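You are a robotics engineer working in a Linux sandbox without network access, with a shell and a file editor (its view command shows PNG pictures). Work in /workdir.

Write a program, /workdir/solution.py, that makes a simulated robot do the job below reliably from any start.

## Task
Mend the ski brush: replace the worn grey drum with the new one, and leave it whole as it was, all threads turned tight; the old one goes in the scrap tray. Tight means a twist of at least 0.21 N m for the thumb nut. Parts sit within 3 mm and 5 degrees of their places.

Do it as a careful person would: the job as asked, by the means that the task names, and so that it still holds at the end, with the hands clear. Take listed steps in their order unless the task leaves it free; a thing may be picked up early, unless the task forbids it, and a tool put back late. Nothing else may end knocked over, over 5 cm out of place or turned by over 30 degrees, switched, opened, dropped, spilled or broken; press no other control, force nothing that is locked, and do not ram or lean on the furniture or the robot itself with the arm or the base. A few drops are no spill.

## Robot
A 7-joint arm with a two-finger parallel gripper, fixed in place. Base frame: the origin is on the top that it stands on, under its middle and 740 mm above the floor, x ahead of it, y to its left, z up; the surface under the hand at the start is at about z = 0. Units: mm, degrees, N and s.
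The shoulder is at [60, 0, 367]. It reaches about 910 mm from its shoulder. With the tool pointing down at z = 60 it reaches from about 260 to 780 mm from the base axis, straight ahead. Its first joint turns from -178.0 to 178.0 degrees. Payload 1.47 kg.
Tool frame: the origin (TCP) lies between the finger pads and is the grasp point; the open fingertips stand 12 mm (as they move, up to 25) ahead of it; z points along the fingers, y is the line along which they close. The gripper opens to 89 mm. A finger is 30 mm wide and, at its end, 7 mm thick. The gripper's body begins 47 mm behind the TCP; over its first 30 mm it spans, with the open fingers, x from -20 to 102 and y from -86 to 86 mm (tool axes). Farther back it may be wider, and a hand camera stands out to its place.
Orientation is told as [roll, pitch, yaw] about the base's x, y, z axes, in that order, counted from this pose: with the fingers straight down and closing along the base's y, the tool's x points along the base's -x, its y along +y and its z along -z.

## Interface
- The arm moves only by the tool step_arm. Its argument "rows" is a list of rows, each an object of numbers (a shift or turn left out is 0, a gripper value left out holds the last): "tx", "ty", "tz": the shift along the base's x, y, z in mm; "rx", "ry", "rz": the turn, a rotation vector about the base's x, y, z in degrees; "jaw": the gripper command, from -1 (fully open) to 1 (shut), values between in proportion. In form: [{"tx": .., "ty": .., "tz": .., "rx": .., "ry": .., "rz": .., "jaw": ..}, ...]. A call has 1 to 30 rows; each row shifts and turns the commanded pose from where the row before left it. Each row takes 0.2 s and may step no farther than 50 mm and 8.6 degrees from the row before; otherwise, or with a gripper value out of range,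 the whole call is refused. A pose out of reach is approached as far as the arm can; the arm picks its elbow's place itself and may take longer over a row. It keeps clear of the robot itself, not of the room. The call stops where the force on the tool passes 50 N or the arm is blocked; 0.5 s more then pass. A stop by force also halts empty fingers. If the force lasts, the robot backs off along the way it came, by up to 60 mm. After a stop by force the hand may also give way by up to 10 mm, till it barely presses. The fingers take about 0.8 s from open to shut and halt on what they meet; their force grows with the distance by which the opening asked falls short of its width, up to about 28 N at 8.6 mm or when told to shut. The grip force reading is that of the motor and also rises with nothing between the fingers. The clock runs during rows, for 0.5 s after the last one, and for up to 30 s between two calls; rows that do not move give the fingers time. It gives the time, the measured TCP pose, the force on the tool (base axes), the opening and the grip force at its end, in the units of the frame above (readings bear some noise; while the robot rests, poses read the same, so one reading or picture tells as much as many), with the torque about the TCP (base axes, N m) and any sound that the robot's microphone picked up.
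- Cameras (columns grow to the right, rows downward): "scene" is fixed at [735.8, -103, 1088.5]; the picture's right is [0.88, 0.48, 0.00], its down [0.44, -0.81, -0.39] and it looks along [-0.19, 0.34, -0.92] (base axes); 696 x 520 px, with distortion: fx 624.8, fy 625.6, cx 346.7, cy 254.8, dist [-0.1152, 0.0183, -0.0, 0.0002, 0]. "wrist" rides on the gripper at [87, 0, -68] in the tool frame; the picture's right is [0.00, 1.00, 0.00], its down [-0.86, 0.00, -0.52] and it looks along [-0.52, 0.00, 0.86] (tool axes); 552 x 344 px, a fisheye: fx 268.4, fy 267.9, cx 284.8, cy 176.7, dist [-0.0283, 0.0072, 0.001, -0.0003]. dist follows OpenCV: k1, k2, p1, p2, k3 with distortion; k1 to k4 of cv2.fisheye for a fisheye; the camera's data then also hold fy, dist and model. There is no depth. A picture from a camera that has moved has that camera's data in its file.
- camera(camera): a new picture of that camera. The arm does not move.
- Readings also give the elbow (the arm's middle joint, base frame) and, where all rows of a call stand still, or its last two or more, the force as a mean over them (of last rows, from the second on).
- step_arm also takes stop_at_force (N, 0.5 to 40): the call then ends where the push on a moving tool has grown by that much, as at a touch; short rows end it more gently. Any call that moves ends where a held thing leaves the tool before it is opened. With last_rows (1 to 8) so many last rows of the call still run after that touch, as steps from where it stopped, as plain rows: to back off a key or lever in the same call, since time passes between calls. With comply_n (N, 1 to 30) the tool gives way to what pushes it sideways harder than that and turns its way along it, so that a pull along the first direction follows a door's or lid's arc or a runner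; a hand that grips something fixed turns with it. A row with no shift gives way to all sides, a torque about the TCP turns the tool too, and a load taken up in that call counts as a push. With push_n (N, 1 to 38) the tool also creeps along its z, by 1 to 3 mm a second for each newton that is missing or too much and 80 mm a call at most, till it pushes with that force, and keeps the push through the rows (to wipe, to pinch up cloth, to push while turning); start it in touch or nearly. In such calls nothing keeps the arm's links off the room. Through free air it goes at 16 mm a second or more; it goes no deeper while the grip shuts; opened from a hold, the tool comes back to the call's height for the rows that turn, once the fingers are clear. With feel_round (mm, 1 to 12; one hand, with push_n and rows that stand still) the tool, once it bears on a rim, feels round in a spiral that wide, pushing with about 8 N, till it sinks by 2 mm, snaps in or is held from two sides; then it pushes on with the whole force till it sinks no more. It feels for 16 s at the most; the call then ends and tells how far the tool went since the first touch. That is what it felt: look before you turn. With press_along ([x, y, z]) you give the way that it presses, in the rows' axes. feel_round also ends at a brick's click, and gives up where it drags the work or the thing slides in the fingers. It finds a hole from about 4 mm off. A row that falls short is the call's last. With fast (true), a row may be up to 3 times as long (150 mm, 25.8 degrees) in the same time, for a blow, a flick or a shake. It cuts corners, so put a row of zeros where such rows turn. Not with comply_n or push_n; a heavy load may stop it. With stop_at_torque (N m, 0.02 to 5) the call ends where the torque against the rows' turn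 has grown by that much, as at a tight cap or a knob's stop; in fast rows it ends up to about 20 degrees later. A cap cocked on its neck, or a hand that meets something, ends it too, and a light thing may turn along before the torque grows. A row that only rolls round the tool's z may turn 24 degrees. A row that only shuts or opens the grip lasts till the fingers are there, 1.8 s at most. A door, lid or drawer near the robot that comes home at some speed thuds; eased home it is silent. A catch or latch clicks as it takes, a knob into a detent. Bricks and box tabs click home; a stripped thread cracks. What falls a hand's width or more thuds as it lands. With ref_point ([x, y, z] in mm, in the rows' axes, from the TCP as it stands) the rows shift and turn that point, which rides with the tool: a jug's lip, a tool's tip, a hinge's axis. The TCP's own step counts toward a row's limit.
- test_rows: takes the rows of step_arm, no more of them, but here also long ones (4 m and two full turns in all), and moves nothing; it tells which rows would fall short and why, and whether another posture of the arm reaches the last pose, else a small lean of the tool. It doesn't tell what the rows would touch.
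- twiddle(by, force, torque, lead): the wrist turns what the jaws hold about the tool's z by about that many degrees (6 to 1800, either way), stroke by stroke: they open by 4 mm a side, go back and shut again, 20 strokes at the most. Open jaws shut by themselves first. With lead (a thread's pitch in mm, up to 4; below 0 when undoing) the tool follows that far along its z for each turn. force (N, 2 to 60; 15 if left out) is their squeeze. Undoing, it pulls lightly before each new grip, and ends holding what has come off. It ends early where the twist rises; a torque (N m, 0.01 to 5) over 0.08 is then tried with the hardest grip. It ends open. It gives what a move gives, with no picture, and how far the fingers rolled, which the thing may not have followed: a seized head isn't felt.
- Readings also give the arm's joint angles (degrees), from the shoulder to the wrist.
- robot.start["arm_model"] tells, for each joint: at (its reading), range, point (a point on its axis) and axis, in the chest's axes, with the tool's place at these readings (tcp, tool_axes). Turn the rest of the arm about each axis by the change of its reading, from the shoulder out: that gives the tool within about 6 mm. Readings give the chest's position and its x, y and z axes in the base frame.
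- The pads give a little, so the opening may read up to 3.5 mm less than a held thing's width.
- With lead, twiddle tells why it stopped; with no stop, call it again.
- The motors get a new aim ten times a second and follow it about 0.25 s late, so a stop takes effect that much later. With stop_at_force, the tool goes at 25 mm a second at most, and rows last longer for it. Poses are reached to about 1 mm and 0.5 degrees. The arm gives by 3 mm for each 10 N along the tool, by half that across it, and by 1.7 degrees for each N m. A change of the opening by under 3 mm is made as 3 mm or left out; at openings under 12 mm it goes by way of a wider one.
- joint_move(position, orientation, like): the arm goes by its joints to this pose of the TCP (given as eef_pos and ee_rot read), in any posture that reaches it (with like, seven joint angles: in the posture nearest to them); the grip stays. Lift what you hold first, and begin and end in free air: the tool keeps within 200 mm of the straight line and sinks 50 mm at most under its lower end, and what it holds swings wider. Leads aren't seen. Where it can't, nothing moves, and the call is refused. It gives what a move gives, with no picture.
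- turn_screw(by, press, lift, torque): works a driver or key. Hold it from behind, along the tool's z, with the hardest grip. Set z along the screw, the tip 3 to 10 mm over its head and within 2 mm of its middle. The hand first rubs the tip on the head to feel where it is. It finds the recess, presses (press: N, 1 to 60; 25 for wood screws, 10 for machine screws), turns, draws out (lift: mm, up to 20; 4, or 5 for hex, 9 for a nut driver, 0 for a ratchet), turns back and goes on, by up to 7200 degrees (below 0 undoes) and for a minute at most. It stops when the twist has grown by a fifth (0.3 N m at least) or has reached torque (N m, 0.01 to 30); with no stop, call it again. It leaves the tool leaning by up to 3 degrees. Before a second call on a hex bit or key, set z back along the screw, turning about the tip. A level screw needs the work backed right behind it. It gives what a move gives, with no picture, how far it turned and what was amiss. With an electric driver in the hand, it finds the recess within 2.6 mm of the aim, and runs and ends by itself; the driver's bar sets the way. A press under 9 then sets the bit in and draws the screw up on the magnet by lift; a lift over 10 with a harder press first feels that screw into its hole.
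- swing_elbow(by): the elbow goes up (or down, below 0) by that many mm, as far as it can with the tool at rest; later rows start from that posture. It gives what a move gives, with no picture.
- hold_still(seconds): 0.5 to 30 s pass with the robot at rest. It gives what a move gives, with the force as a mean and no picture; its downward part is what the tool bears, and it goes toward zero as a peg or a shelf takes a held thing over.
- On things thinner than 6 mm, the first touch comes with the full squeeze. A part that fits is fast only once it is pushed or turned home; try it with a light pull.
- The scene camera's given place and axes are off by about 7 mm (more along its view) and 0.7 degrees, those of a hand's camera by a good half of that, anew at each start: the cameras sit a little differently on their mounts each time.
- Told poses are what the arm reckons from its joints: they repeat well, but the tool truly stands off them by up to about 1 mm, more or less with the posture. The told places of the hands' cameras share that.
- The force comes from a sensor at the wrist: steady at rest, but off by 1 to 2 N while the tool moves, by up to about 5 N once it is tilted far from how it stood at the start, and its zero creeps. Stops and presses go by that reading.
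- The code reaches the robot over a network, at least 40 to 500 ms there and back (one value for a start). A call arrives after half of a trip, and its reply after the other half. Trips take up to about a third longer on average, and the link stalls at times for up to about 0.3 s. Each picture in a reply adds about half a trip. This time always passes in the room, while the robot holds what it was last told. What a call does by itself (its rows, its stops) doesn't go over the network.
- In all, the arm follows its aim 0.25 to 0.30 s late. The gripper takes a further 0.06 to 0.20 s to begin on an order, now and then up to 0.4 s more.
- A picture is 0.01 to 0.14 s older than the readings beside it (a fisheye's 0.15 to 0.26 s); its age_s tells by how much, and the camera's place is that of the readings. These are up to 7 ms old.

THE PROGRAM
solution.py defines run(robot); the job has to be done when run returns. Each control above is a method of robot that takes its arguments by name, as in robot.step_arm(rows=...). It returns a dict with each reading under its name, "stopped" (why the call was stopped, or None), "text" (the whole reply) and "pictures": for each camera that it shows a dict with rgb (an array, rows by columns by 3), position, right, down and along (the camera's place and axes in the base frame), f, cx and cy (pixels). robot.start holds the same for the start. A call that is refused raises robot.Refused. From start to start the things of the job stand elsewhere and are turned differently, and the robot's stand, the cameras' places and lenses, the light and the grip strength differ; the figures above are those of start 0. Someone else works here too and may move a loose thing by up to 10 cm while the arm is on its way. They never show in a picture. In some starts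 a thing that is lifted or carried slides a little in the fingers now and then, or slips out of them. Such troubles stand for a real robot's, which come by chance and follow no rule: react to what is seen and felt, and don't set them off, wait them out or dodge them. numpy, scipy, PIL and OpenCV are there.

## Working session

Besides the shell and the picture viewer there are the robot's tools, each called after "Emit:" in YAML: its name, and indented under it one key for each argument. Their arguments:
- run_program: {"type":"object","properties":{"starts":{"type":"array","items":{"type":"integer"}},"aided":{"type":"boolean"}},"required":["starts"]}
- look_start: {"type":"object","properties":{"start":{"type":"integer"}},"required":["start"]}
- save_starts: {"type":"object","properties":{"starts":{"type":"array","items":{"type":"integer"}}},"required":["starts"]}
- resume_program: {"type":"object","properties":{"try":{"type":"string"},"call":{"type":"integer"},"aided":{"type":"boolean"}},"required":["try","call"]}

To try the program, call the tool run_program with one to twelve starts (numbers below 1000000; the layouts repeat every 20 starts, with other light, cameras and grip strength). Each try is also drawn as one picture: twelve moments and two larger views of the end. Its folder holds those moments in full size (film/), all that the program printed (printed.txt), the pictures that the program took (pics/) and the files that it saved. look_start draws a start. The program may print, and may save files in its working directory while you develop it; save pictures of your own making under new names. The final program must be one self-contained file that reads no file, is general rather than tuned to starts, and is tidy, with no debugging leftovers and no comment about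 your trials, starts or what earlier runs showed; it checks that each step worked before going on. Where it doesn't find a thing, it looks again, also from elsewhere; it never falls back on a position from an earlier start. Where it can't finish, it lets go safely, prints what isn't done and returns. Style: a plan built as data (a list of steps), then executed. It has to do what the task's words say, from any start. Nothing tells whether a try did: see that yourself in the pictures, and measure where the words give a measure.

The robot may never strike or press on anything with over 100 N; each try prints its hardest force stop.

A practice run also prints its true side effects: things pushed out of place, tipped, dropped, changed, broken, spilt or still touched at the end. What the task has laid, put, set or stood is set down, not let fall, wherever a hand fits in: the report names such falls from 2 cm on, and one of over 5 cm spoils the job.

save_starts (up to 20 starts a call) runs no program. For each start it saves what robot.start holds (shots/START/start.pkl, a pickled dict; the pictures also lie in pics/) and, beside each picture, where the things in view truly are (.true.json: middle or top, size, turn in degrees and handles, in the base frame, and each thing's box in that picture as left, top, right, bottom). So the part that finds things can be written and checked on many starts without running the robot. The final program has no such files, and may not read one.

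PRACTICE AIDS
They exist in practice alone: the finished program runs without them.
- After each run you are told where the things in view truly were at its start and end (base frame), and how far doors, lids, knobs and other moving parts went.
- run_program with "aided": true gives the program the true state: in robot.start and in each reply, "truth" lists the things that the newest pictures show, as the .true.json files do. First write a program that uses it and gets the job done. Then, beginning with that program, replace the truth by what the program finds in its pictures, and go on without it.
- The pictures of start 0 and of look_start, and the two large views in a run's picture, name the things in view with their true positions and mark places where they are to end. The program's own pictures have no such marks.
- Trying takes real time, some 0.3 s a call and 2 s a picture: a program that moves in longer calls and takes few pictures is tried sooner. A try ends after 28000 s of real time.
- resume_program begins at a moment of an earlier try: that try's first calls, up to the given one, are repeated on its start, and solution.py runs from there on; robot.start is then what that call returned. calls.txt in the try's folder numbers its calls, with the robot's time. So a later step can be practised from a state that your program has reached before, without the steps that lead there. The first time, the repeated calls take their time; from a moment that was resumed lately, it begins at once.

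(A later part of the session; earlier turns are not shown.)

```bash
cd /workdir && ls && wc -l src/*.py && cat src/p1_model.py src/p2_view.py
```

```text
build.sh
camlib.py
core.py
kin.py
lg.sh
lib0.py
maskview.py
mont.py
mounts.pkl
pics
runs
shots
solution.py
src
start0
t1.py
t2.py
t3.py
t4.py
t5.py
t6.py
t7.py
v
   80 src/dev.py
  147 src/p1_model.py
  234 src/p2_view.py
  159 src/p3_hand.py
   82 src/p4_room.py
  463 src/p5_job.py
   16 src/x_err.py
 1181 total
"""Mend the rotary ski brush: take it apart, scrap the worn drum, build it up with the new one.

Units are mm, degrees, N and N m, in the base frame. The job is the list PLAN at the end.
"""
from contextlib import suppress
from dataclasses import dataclass, replace
from itertools import chain

import cv2
import numpy as np
from scipy import ndimage, optimize
from scipy.spatial.transform import Rotation

UP = np.array([0.0, 0.0, 1.0])


class Trouble(Exception):
    """A step did not work out; it may be tried again."""


def level(angle):
    """The level unit vector at this angle from the base's x."""
    return np.array([np.cos(np.radians(angle)), np.sin(np.radians(angle)), 0.0])


def turned(yaw, pitch=0.0):
    return Rotation.from_euler("yz", [pitch, yaw], degrees=True).as_matrix()


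def wrap(angle, period=360.0):
    return (angle + period / 2) % period - period / 2


def at_height(point, z):
    return np.array([point[0], point[1], z], float)


def apart(a, b):
    """The level distance between two points."""
    return float(np.hypot(a[0] - b[0], a[1] - b[1]))


def cylinder(low, high, radius):
    rim = [radius * level(a) for a in range(0, 360, 15)]
    return np.array([p + z * UP for z in (low, high) for p in rim])


# ---------------------------------------------------------------- the brush and its parts

SHAFT_TIP = 192.0       # the shaft is a hexagon below, then round, then a threaded stud
HEXAGON_TOP = 124.0
THREAD_START = 184.0    # height of the nut's foot where the thread takes it
PITCH = 1.25
BASE_RADIUS, BASE_HEIGHT = 55.0, 36.0
TIGHT = 0.21
TRAY_HALF, TRAY_RIM, TRAY_FLOOR = np.array([65.0, 60.0]), 26.0, 4.0
SLANT = 42.0            # the hand's tilt at which its body passes the shaft
SLIDE = 30.0            # how far a part can slide down in the fingers and still be held


@dataclass(frozen=True)
class Part:
    name: str
    shape: tuple        # coaxial cylinders (from, to, radius), from the foot up
    seat: float         # height of its foot on the shaft
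    hold: float         # height of the TCP over its foot
    tilt: float         # the hand's tilt when it is put on or taken off
    colour: str         # of its upper face
    leans: tuple        # angles from upright at which it can rest
    hexagon: bool = False

    @property
    def height(self):
        return self.shape[-1][1]

    @property
    def radius(self):
        return self.shape[0][2]

    @property
    def width(self):
        return 2 * self.shape[-1][2]

    def pieces(self):
        return [cylinder(*c) for c in self.shape]


DRUM = ((0.0, 42.0, 27.5),)
OLD = Part("worn drum", DRUM, 40.0, 33.0, SLANT, "grey", (0, 90), hexagon=True)
NEW = replace(OLD, name="new drum", colour="red")
WHITE = replace(OLD, name="white drum", colour="blue", seat=82.0)
GRIP = Part("grip", ((0.0, 4.0, 27.0), (4.0, 52.0, 13.7)), 124.0, 36.0, 0.0, "black", (0, 106, 180))
NUT = Part("thumb nut", ((0.0, 18.0, 15.7),), 176.0, 27.0, 0.0, "yellow", (0, 90))
SHAFT = Part("shaft", ((0.0, OLD.seat, 26.0), (OLD.seat, SHAFT_TIP, 8.0)), 0.0, 0.0, 0.0, "steel", (0,))


@dataclass(frozen=True)
class Rest:
    """How a part rests: its middle, and the heading toward which its top leans, and how far."""
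    middle: np.ndarray
    lean: float = 0.0
    heading: float = 0.0
    corner: float = None    # heading of a corner of its bore, where that was seen

    def body(self, part):
        axes = turned(self.heading, self.lean)
        return [(p - part.height / 2 * UP) @ axes.T + self.middle for p in part.pieces()]

    def bottom(self, part):
        return np.vstack(self.body(part))[:, 2].min()

    def top(self, part):
        return np.vstack(self.body(part))[:, 2].max()

    def agrees(self, other):
        return (self.lean == other.lean and apart(self.middle, other.middle) < 5
                and abs(wrap(self.heading - other.heading, 180)) * (self.lean % 180 > 0) < 20
                and (self.corner is None) == (other.corner is None))

    def mean(self, other):
        corner = None if self.corner is None else self.corner + wrap(other.corner - self.corner, 60) / 2
        heading = self.heading + wrap(other.heading - self.heading, 180) / 2
        return Rest((self.middle + other.middle) / 2, self.lean, heading, corner)


def resting(part, point, floor=0.0, lean=0.0, heading=0.0):
    return Rest(at_height(point, floor - Rest(np.zeros(3), lean).bottom(part)), lean, heading)


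@dataclass(frozen=True)
class Tray:
    middle: np.ndarray
    heading: float

    def rim(self, count=1):
        corners = TRAY_HALF * [(1, 1), (-1, 1), (-1, -1), (1, -1), (1, 1)]
        flat = np.vstack([np.linspace(a, b, count, endpoint=False) for a, b in zip(corners, corners[1:])])
        return flat @ turned(self.heading)[:, :2].T + at_height(self.middle, TRAY_RIM)

    def body(self):
        return [np.vstack([self.rim(4), self.rim(4) - TRAY_RIM * UP])]

    def holds(self, point):
        local = (point - self.middle) @ turned(self.heading)
        return bool(np.all(np.abs(local[:2]) < TRAY_HALF - 15))


# ---------------------------------------------------------------- pictures

class View:
    """A picture with its camera and its colours, which are taken relative to the bench's wood."""

    def __init__(self, picture, mount=np.zeros(6)):
        self.picture = picture
        self.rgb = picture["rgb"].astype(np.float32)
        self.focal = np.array([picture["f"], picture.get("fy", picture["f"])])
        self.centre = np.array([picture["cx"], picture["cy"]])
        self.dist = np.array(picture.get("dist", np.zeros(5)), float)
        self.fisheye = picture.get("model") == "fisheye"
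        self.remount(mount)
        self._classify()

    def remount(self, mount):
        """Correct the camera's told place by a shift and a turn in its own axes."""
        told = np.column_stack([self.picture[k] for k in ("right", "down", "along")])
        self.position = self.picture["position"] + told @ mount[:3]
        self.axes = told @ Rotation.from_rotvec(mount[3:], degrees=True).as_matrix()

    def _classify(self):
        logs = np.log(cv2.GaussianBlur(self.rgb, (0, 0), 0.7) + 8)
        rg, gb, light = logs[..., 0] - logs[..., 1], logs[..., 1] - logs[..., 2], logs.mean(-1)
        woody = (rg > 0.05) & (rg < 0.45) & (gb > 0.22) & (gb < 0.7) & (light > np.percentile(light, 50))
        if not woody.any():
            raise Trouble("the bench is not in the picture")
        rg, gb, light = (c - np.median(c[woody]) for c in (rg, gb, light))
        self.yellow = (gb - rg > 0.25) & (gb > 0.2) & (light > -1.2)
        self.red = (rg - gb > 0.42) & (rg > 0.25) & (light > -1.6)
        self.blue = (rg + gb < -0.95) & (light > -1.6)
        self.wood = (gb + 0.25 * light > -0.2) & (light > -1.3) & (np.abs(gb - rg) < 0.25)
        self.dark = (light < -0.7) & ~self.wood
        self.ruddiness = cv2.GaussianBlur(rg - gb, (0, 0), 2.0)
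        self.paints = {"yellow": self.yellow, "red": self.red, "blue": self.blue}

    def project(self, points):
        local = (np.asarray(points) - self.position) @ self.axes
        d = self.dist
        if self.fisheye:
            off = np.maximum(np.hypot(local[..., 0], local[..., 1]), 1e-9)
            t = np.arctan2(off, local[..., 2])
            bent = np.where(t < 1.4, t * np.polyval([d[3], d[2], d[1], d[0], 1], t * t), t)
            flat = local[..., :2] * (bent / off)[..., None]
        else:
            flat = np.clip(local[..., :2] / np.maximum(local[..., 2:], 1.0), -1.2, 1.2)
            flat = flat * np.polyval([d[4], d[1], d[0], 1], (flat ** 2).sum(-1))[..., None]
        return flat * self.focal + self.centre

    def on_plane(self, pixels, z):
        """Where the rays through these pixels meet the level plane at z."""
        flat = ((np.asarray(pixels, float) - self.centre) / self.focal).reshape(-1, 1, 2)
        undistort = cv2.fisheye.undistortPoints if self.fisheye else cv2.undistortPoints
        flat = undistort(flat, np.eye(3), self.dist).reshape(-1, 2)
        rays = np.column_stack([flat, np.ones(len(flat))]) @ self.axes.T
        points = self.position + rays * ((z - self.position[2]) / np.minimum(rays[:, 2:], -0.02))
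        return points.reshape(np.shape(pixels)[:-1] + (3,))

    def scale(self, point):
        """Pixels to the millimetre at this point."""
        return self.focal[0] / np.linalg.norm(point - self.position)

    def sample(self, image, points):
        """The picture's values at a grid of points; zero outside it."""
        pixels = self.project(points).astype(np.float32)
        return cv2.remap(image.astype(np.float32), pixels[..., 0], pixels[..., 1], cv2.INTER_LINEAR)

    def patch(self, image, point, reach, step=0.25):
        """A level square round a point, seen from above, and its offsets as complex numbers."""
        x, y = np.meshgrid(*[np.arange(-reach, reach + step / 2, step)] * 2)
        return self.sample(image, point + np.dstack([x, y, 0 * x])), x + 1j * y

    def open_field(self):
        """The pixels that neither the fingers nor the lens's rim can hide."""
        rows, columns = np.indices(self.wood.shape)
        x, y = (columns - self.centre[0]) / self.focal[0], (rows - self.centre[1]) / self.focal[1]
        if not self.fisheye:
            return np.ones(self.wood.shape, bool)
        return (np.hypot(x, y) < 0.98) & ((y < 0.13) | ((np.abs(x) < 0.3) & (y < 0.4)))

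    def silhouette(self, body, corner=(0, 0), shape=None):
        mask = np.zeros(shape or self.wood.shape, np.uint8)
        for piece in body:
            pixels = np.round((self.project(piece) - corner) * 16).astype(np.int32)
            cv2.fillConvexPoly(mask, cv2.convexHull(pixels), 255, cv2.LINE_AA, 4)
        return mask

    def share(self, mask, body):
        """How much of a body's silhouette the mask covers."""
        inside = (self.silhouette(body) > 127) & self.open_field()
        return mask[inside].mean() if inside.any() else 0.0

    def blobs(self, mask, z, least, most):
        """Points at height z behind the mask's patches whose area, in square mm, is in this range."""
        _, _, stats, middles = cv2.connectedComponentsWithStats(mask.astype(np.uint8))
        found = [(self.on_plane(m, z), s[cv2.CC_STAT_AREA]) for s, m in zip(stats[1:], middles[1:]) if s[4] > 20]
        return [p for p, area in found if least < area / self.scale(p) ** 2 < most]

    def fit(self, mask, known, model, starts):
        """Lay the silhouette of model(x, y, heading) over a mask; the best score (to 1) and arguments."""
        points = np.vstack(model(*starts[0]))
        scale = self.scale(points.mean(0))
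        pixels, size = self.project(points), np.array(mask.shape[::-1])
        low = np.clip(pixels.min(0) - 35 * scale, 0, size).astype(int)
        high = np.clip(pixels.max(0) + 35 * scale, 0, size).astype(int)
        if np.any(high - low < 8):
            return 0.0, starts[0]
        window = np.s_[low[1]:high[1], low[0]:high[0]]
        weight = known[window].astype(np.float32)
        target = cv2.GaussianBlur(mask[window].astype(np.float32), (0, 0), 0.8) * weight
        fringe = cv2.getStructuringElement(cv2.MORPH_ELLIPSE, (2 * int(5 * scale + 1) + 1,) * 2)

        def misfit(arguments):
            inner = self.silhouette(model(*arguments), low, weight.shape).astype(np.float32) / 255
            outer = cv2.dilate(inner, fringe) - inner
            filled = (target * inner).sum() / max((weight * inner).sum(), 0.6 * inner.sum(), 1)
            return (target * outer).sum() / max((weight * outer).sum(), 1) - filled

        results = [optimize.minimize(misfit, s, method="Nelder-Mead", options=dict(
            initial_simplex=np.vstack([s, s + np.diag([5.0, 5.0, 15.0])]), xatol=0.15, fatol=2e-3, maxfev=150))
            for s in map(np.array, starts)]
        best = min(results, key=lambda r: r.fun)
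        return -best.fun, best.x

    def bore(self, part, top):
        """The middle of the hole in a part's upper face, and the heading of a corner of it, or None."""
        red, green, blue = np.moveaxis(self.rgb, -1, 0)
        paint = {"yellow": (red + green) / 2 - blue, "red": red, "blue": blue}[part.colour]
        edge, cut = (9.5, 0.7) if part.hexagon else (8.5, 0.55)
        for reach in (edge + 3, edge, edge):
            values, offsets = self.patch(paint, top, edge + 5)
            radius = np.abs(offsets)
            face = np.percentile(values[(radius > edge) & (radius < edge + 4)], 60)
            hole = np.clip((cut - values / max(face, 1.0)) / 0.2 + 0.5, 0, 1) * (radius < reach)
            if hole.sum() < 100:
                return None
            shift = (hole * offsets).sum() / hole.sum()
            top = top + [shift.real, shift.imag, 0]
        if abs(shift) > 0.7 or not 0.12 < hole[radius < edge].mean() < 0.85:
            return None
        sixfold = (hole * ((offsets - shift) / np.maximum(radius, 4)) ** 6).sum()
        return top, np.degrees(np.angle(sixfold)) / 6


def find_brushes(view):
    """Points on the bench over which a yellow nut tops a dark stack, the likeliest first."""
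    found = []
    for point in view.blobs(view.yellow, NUT.seat + NUT.height / 2, 350, 1800):
        foot = at_height(point, 0)
        stack = [p + foot + part.seat * UP for part in (OLD, WHITE, GRIP) for p in part.pieces()]
        base = [cylinder(0, BASE_HEIGHT, 0.6 * BASE_RADIUS) + foot]
        score = view.share(view.dark | view.yellow, stack) + view.share(view.dark | view.blue, base)
        if score > 0.9 and 200 < apart(foot, (0, 0)) < 800:
            found.append((score, foot))
    return [foot for _, foot in sorted(found, key=lambda f: -f[0])]


def find_nut_hole(view, brush):
    """The point on the nut's upper face where its hole shows, or None."""
    points = view.blobs(view.yellow, NUT.seat + NUT.height / 2, 350, 1800)
    start = min(points, key=lambda p: apart(p, brush), default=None)
    if start is None or apart(start, brush) > 70:
        return None
    score, (x, y, _) = view.fit(view.yellow, np.ones_like(view.yellow),
                                lambda x, y, _: resting(NUT, (x, y), NUT.seat).body(NUT), [(*start[:2], 0.0)])
    hole = view.bore(NUT, np.array([x, y, NUT.seat + NUT.height])) if score > 0.5 else None
    return hole and hole[0]


def calibrate(sightings):
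    """From (view, point) sightings of the nut's hole: the hand camera's mount, the hole, the worst miss."""
    pixels = [view.project(point) for view, point in sightings]
    start = np.r_[np.zeros(6), np.median([point for _, point in sightings], axis=0)]

    def misses(x):
        for view, _ in sightings:
            view.remount(x[:6])
        return np.array([(view.project(x[6:]) - seen) / view.scale(x[6:])
                         for (view, _), seen in zip(sightings, pixels)])

    def residuals(x):
        return np.r_[misses(x).ravel() / 0.4, x[:3] / 6.0, x[3:6] / 0.5, (x[8] - start[8]) / 1.0]

    x = optimize.least_squares(residuals, start, loss="soft_l1", f_scale=2.0).x
    return x[:6], x[6:], np.linalg.norm(misses(x), axis=1).max()


def find_tray(view, near=None):
    points = view.blobs(view.red & view.open_field(), TRAY_RIM / 2, 3500, 26000)
    fits = [view.fit(view.red, view.open_field(), lambda x, y, a: Tray(np.array([x, y, 0]), a).body(),
                     [(p[0], p[1], a) for a in (0.0, 45.0, 90.0, 135.0)])
            for p in points if near is None or apart(p, near) < 200]
    score, (x, y, heading) = max(fits, key=lambda f: f[0], default=(0, (0, 0, 0)))
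    return Tray(np.array([x, y, 0.0]), heading) if score > 0.65 else None


def find_part(view, part, near, known):
    """How the part rests among the known pixels, the match nearest to a point; None if there is none."""
    scale = view.scale(at_height(near, 0))
    labels, _ = ndimage.label(view.red)
    tray = view.red & (np.bincount(labels.ravel())[labels] > 2500 * scale ** 2)
    mask = ndimage.binary_fill_holes(view.yellow if part is NUT else ~view.wood & ~tray)
    speck = cv2.getStructuringElement(cv2.MORPH_ELLIPSE, (2 * int(5 * scale) + 1,) * 2)
    area = np.pi * part.radius ** 2
    points = view.blobs(cv2.morphologyEx(np.uint8(mask & known), cv2.MORPH_OPEN, speck),
                        part.height / 2, 0.3 * area, 4 * area)
    if part.hexagon and part.colour in view.paints:
        points += view.blobs(view.paints[part.colour] & known, part.height, 350, 1300)
    found = []
    for point in sorted(points, key=lambda p: apart(p, near))[:6]:
        in_tray = view.share(tray, [cylinder(0, 1, part.radius + 15) + at_height(point, 0)]) > 0.25
        score, rest = match_part(view, part, point, TRAY_FLOOR * in_tray, mask, known)
        others = [paint & ~tray for colour, paint in view.paints.items() if colour != part.colour]
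        if score > 0.55 and view.share(np.any(others, axis=0), rest.body(part)) < 0.12:
            found.append((score - apart(rest.middle, near) / 1500, rest))
    return max(found, key=lambda f: f[0], default=(0, None))[1]


def match_part(view, part, point, floor, mask, known):
    """The part's best fitting rest near a point, with its score; a bore seen from above settles it."""
    matches = []
    for lean in part.leans:
        headings = range(0, 360 if part is GRIP else 180, 60) if lean % 180 else [0]
        score, (x, y, heading) = view.fit(
            mask, known, lambda x, y, a: resting(part, (x, y), floor, lean, a).body(part),
            [(point[0], point[1], a) for a in headings])
        rest = resting(part, (x, y), floor, lean, heading)
        bore = lean == 0 and part.colour in view.paints and view.bore(part, rest.middle + part.height / 2 * UP)
        if bore and score > 0.55:
            return score + 0.2, Rest(bore[0] - part.height / 2 * UP, corner=bore[1])
        matches.append((score, rest))
    return max(matches, key=lambda m: m[0])
```

```bash
cd /workdir && cat src/p3_hand.py src/p4_room.py
```

```text
# ---------------------------------------------------------------- the hand

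FINGERS_DOWN = np.diag([-1.0, 1.0, -1.0])
WIDEST = 88.8
ROW_KEYS = ("tx", "ty", "tz", "rx", "ry", "rz")


def bearing(point):
    """The heading of a point from the arm's first joint."""
    return np.degrees(np.arctan2(point[1], point[0] - 60.0))


@dataclass(frozen=True, eq=False)
class Pose:
    """The TCP, the heading in which the hand camera looks, and the fingers' tilt toward that heading."""
    point: np.ndarray
    yaw: float
    tilt: float = 0.0

    @property
    def axes(self):
        return turned(self.yaw, -self.tilt) @ FINGERS_DOWN

    @property
    def turn(self):
        """The yaw counted from the arm's bearing; the wrist allows nearly 0 to 360."""
        return self.yaw - bearing(self.point)

    def at(self, z):
        return replace(self, point=at_height(self.point, z))

    def differs(self, other):
        return np.abs([*(self.point - other.point), self.yaw - other.yaw, self.tilt - other.tilt]).max() > 0.2

    def steps_to(self, goal, step, turn):
        """Evenly spaced poses up to the goal, no more than step and turn apart."""
        shift, yaw, tilt = goal.point - self.point, goal.yaw - self.yaw, goal.tilt - self.tilt
        count = int(np.ceil(max(np.linalg.norm(shift) / step, np.hypot(yaw, tilt) / turn, 1)))
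        return [Pose(self.point + s * shift, self.yaw + s * yaw, self.tilt + s * tilt)
                for s in np.arange(1, count + 1) / count]


def facing(point, yaw, tilt=0.0):
    """The pose with this heading, wound into the wrist's range."""
    return Pose(point, bearing(point) + (yaw - bearing(point)) % 360, tilt)


class Hand:
    """Moves the arm, and keeps track of the commanded pose and of the part in the fingers."""

    def __init__(self, robot):
        self.robot, self.load, self.gripped = robot, None, 0.0
        self.point, self.axes = np.zeros(3), FINGERS_DOWN
        self._read(robot.start, 1.0)

    @property
    def pose(self):
        guess = bearing(self.point) + 180 - self.reading["joint angles"][6]
        yaw = guess + wrap(np.degrees(np.arctan2(-self.axes[0, 1], self.axes[1, 1])) - guess)
        return Pose(self.point, yaw, np.degrees(np.arctan2(self.axes[:, 2] @ level(yaw), -self.axes[2, 2])))

    @property
    def holding(self):
        return self.load is not None and self.reading["opening"] > 0.6 * self.gripped

    @property
    def twist(self):
        return self.reading["moment"][2]

    def _read(self, reply, trust):
        """Take a reply, and draw the commanded pose toward the measured one by this share."""
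        self.reading = reply
        measured = Rotation.from_euler("xyz", reply["ee_rot"], degrees=True).as_matrix() @ FINGERS_DOWN
        error = Rotation.from_matrix(measured @ self.axes.T).as_rotvec()
        self.axes = Rotation.from_rotvec(trust * error).as_matrix() @ self.axes
        self.point = self.point + trust * (np.array(reply["eef_pos"]) - self.point)

    def _rows(self, poses, step, turn):
        last, axes, rows = self.pose, self.axes, []
        for goal in poses:
            for pose in last.steps_to(goal, step, turn):
                spin = Rotation.from_matrix(pose.axes @ axes.T).as_rotvec(degrees=True)
                rows.append(np.r_[pose.point - last.point, spin])
                last, axes = pose, pose.axes
        return rows

    def _send(self, rows, **guard):
        """Run the rows; True if the guard ended them. Any other stop is trouble."""
        rows = np.reshape(rows, (-1, 6))
        rows[:, :3] = np.diff(np.round(np.cumsum(rows[:, :3], axis=0), 1), axis=0, prepend=0)  # shifts go in tenths
        for index in range(0, len(rows), 30):
            batch = rows[index:index + 30]
            reply = self.robot.step_arm(rows=[dict(zip(ROW_KEYS, row.tolist())) for row in batch], **guard)
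            stop, shift = reply["stopped"] or "", batch[:, :3].sum(0)
            if "row's line" in stop:
                shift *= (reply["eef_pos"] - self.point) @ shift / (shift @ shift)
            self.point = self.point + shift
            for row in batch:
                self.axes = Rotation.from_rotvec(row[3:], degrees=True).as_matrix() @ self.axes
            astray = np.linalg.norm(reply["eef_pos"] - self.point) > 8
            self._read(reply, 1.0 if astray or (stop and "row's line" not in stop) else 0.08)
            if self.load and not self.holding:
                raise Trouble(f"the {self.load.name} slipped out of the fingers")
            if guard and "asked" in stop:
                return True
            if stop or astray:
                raise Trouble(f"the arm did not get there: {stop or 'out of reach'}")
        return False

    def move(self, poses):
        poses = [pose for last, pose in zip([self.pose] + poses, poses) if pose.differs(last)]
        self._send(self._rows(poses, 45.0, 7.5))

    def reaches(self, poses):
        rows = self._rows(poses, 300.0, 60.0)
        reply = self.robot.test_rows(rows=[dict(zip(ROW_KEYS, row.tolist())) for row in rows])
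        return "would fall short" not in reply["text"]

    def unfold(self, pose):
        """Go by the joints, through free air, into a posture with the elbow up."""
        orientation = Rotation.from_matrix(pose.axes @ FINGERS_DOWN).as_euler("xyz", degrees=True)
        like = [float(bearing(pose.point)), 0, 0, 115, 0, 70, float(180 - pose.turn)]
        reply = self.robot.joint_move(position=pose.point.tolist(), orientation=orientation.tolist(), like=like)
        self.point, self.axes = pose.point, pose.axes
        self._read(reply, float(np.linalg.norm(reply["eef_pos"] - pose.point) > 3))

    def feel(self, z, force, step=4.0):
        """Go straight up or down to z; True if a push of this force ended that sooner."""
        rise = z - self.point[2]
        count = max(int(np.ceil(abs(rise) / step)), 1)
        return self._send([np.array([0, 0, rise / count, 0, 0, 0])] * count, stop_at_force=force)

    def feel_round(self):
        """Press down lightly and circle till what is held sinks over what it bears on."""
        self._read(self.robot.step_arm(rows=[{}] * 2, push_n=8, feel_round=5, press_along=[0, 0, -1]), 1.0)

    def roll(self, angle, step=20.0, lead=0.0, **guard):
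        """Turn the upright hand, anticlockwise from above, following a thread of this lead."""
        count = max(int(np.ceil(abs(angle) / step)), 1)
        return self._send([np.array([0, 0, lead / 360, 0, 0, 1]) * angle / count] * count, **guard)

    def rest(self):
        """Let the arm settle; the mean force on the tool."""
        self._read(self.robot.hold_still(seconds=0.5), 0.0)
        return np.array(self.reading["wrist_force"])

    def open(self, width):
        self.load, width = None, min(width, WIDEST)
        if abs(self.reading["opening"] - width) > 3:
            self._read(self.robot.step_arm(rows=[{"jaw": 1 - 2 * width / WIDEST}]), 0.0)

    def shut_on(self, part, least, most):
        self._read(self.robot.step_arm(rows=[{"jaw": 1.0}, {}]), 0.0)
        self.gripped = self.reading["opening"]
        if not least < self.gripped < most:
            raise Trouble(f"the fingers missed the {part.name}")
        self.load = part


# ---------------------------------------------------------------- the bench and what stands on it

WORK_RADIUS = 540.0     # round the brush; all beyond counts as taken
TALL = 270.0            # the height allowed for things that are no part of the job
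WALL_TINT = 0.05        # the wooden wall is ruddier than the bench by more than this
CELL = 2.0

# The open hand as balls (x, y, z, radius) in the tool's axes: fingers, knuckles, body, camera, wrist.
BALLS = np.array([(x, y, z, 12) for x in (-5, 5) for y in (-44, 44) for z in (-10, 8)]
                 + [(0, y, -42, 20) for y in (-66, 66)]
                 + [(5, y, -76, 30) for y in (-30, 0, 30)]
                 + [(x, y, -90, 22) for x in (50, 84) for y in (-10, 10)]
                 + [(-38, 0, -108, 28), (90, 0, -120, 26)]
                 + [(0, 0, -z, 56) for z in (130, 180, 230, 280)], float)


class Room:
    """Where the bench is bare, and the things on it as upright posts (x, y, radius, top)."""

    def __init__(self, brush, tray, rests, views):
        self.brush, self.tray, self.rests = brush, tray, rests
        x, y = np.meshgrid(*[np.arange(-WORK_RADIUS - 40, WORK_RADIUS + 40, CELL)] * 2)
        ground, radius = brush + np.dstack([x, y, 0 * x]), np.hypot(x, y)
        bare = np.linalg.norm((ground - rests[NEW].middle)[..., :2], axis=-1) < NEW.radius + 15
        excess = np.zeros(x.shape)
        for view in views:
            bare |= view.sample((view.wood | view.red) & view.open_field(), ground) > 0.9
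            wood = view.sample(view.wood & view.open_field(), ground) > 0.9
            tint = view.sample(view.ruddiness, ground)
            excess += wood * (tint - np.median(tint[wood & (radius < 300)]) - WALL_TINT)
        wall = ndimage.binary_opening((excess > 0) & (radius > 350), iterations=10)
        taken = ndimage.binary_opening(~bare | wall, iterations=5, border_value=1)
        self.origin, self.bare = ground[0, 0], ~taken
        tall = ((taken & (radius > BASE_RADIUS + 20)) | (radius > WORK_RADIUS))[::6, ::6]
        self.fixed = np.array([(*p[:2], 8.0, TALL) for p in ground[::6, ::6][tall]])

    def posts(self, but):
        posts = [(*p[:2], 6.0, TRAY_RIM) for p in self.tray.rim(10)]
        posts += [(*rest.middle[:2], part.radius + 8 * bool(rest.lean), rest.top(part))
                  for part, rest in self.rests.items() if part is not but and not self.on_shaft(rest.middle)]
        if but is not SHAFT:
            posts += [(*self.brush[:2], BASE_RADIUS, BASE_HEIGHT), (*self.brush[:2], OLD.radius, SHAFT_TIP + 12)]
        return np.vstack([self.fixed, posts])

    def on_shaft(self, point):
        return apart(point, self.brush) < 15

    def _spans(self, centres, but):
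        """The level distances from these points to the posts' sides, and the posts' tops."""
        posts = self.posts(but)
        return np.linalg.norm(centres[:, None, :2] - posts[:, :2], axis=-1) - posts[:, 2], posts[:, 3]

    def space(self, point, but):
        """The free width of bench round a point."""
        return self._spans(point[None], but)[0].min()

    def gap(self, pose, but):
        """The least distance between the hand and the things round it."""
        centres = pose.point + BALLS[:, :3] @ pose.axes.T
        spans, tops = self._spans(centres, but)
        return (np.hypot(np.maximum(spans, 0), np.maximum(centres[:, 2:] - tops, 0)) - BALLS[:, 3:]).min()

    def lowest(self, pose, load=None, margin=14.0):
        """The least height of the TCP at which the hand and its load pass over everything."""
        offsets, radii = BALLS[:, :3] @ pose.axes.T, BALLS[:, 3:] + margin
        spans, tops = self._spans(pose.point + offsets, load)
        heights = tops + np.sqrt(np.maximum(radii ** 2 - np.maximum(spans, 0) ** 2, 0)) - offsets[:, 2:]
        least = heights[spans < radii].max(initial=60.0)
        if load:
            spans, tops = self._spans(pose.point[None], load)
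            least = max(least, tops[spans[0] < load.radius + 2 * margin].max(initial=5.0) + load.hold + SLIDE)
        return least

    def unexplained(self, view, but):
        """The pixels that would show bare bench or the tray if this part were not there."""
        cells = (view.on_plane(np.indices(view.wood.shape)[::-1].transpose(1, 2, 0), 0.0) - self.origin) / CELL
        bare = cv2.remap(self.bare.astype(np.uint8), *np.float32(cells.transpose(2, 0, 1)[:2]), cv2.INTER_NEAREST)
        bodies = [piece + self.brush for piece in SHAFT.pieces()]
        bodies += [piece for part, rest in self.rests.items() if part is not but for piece in rest.body(part)]
        return view.open_field() & (bare > 0) & (view.silhouette(bodies) == 0)
```

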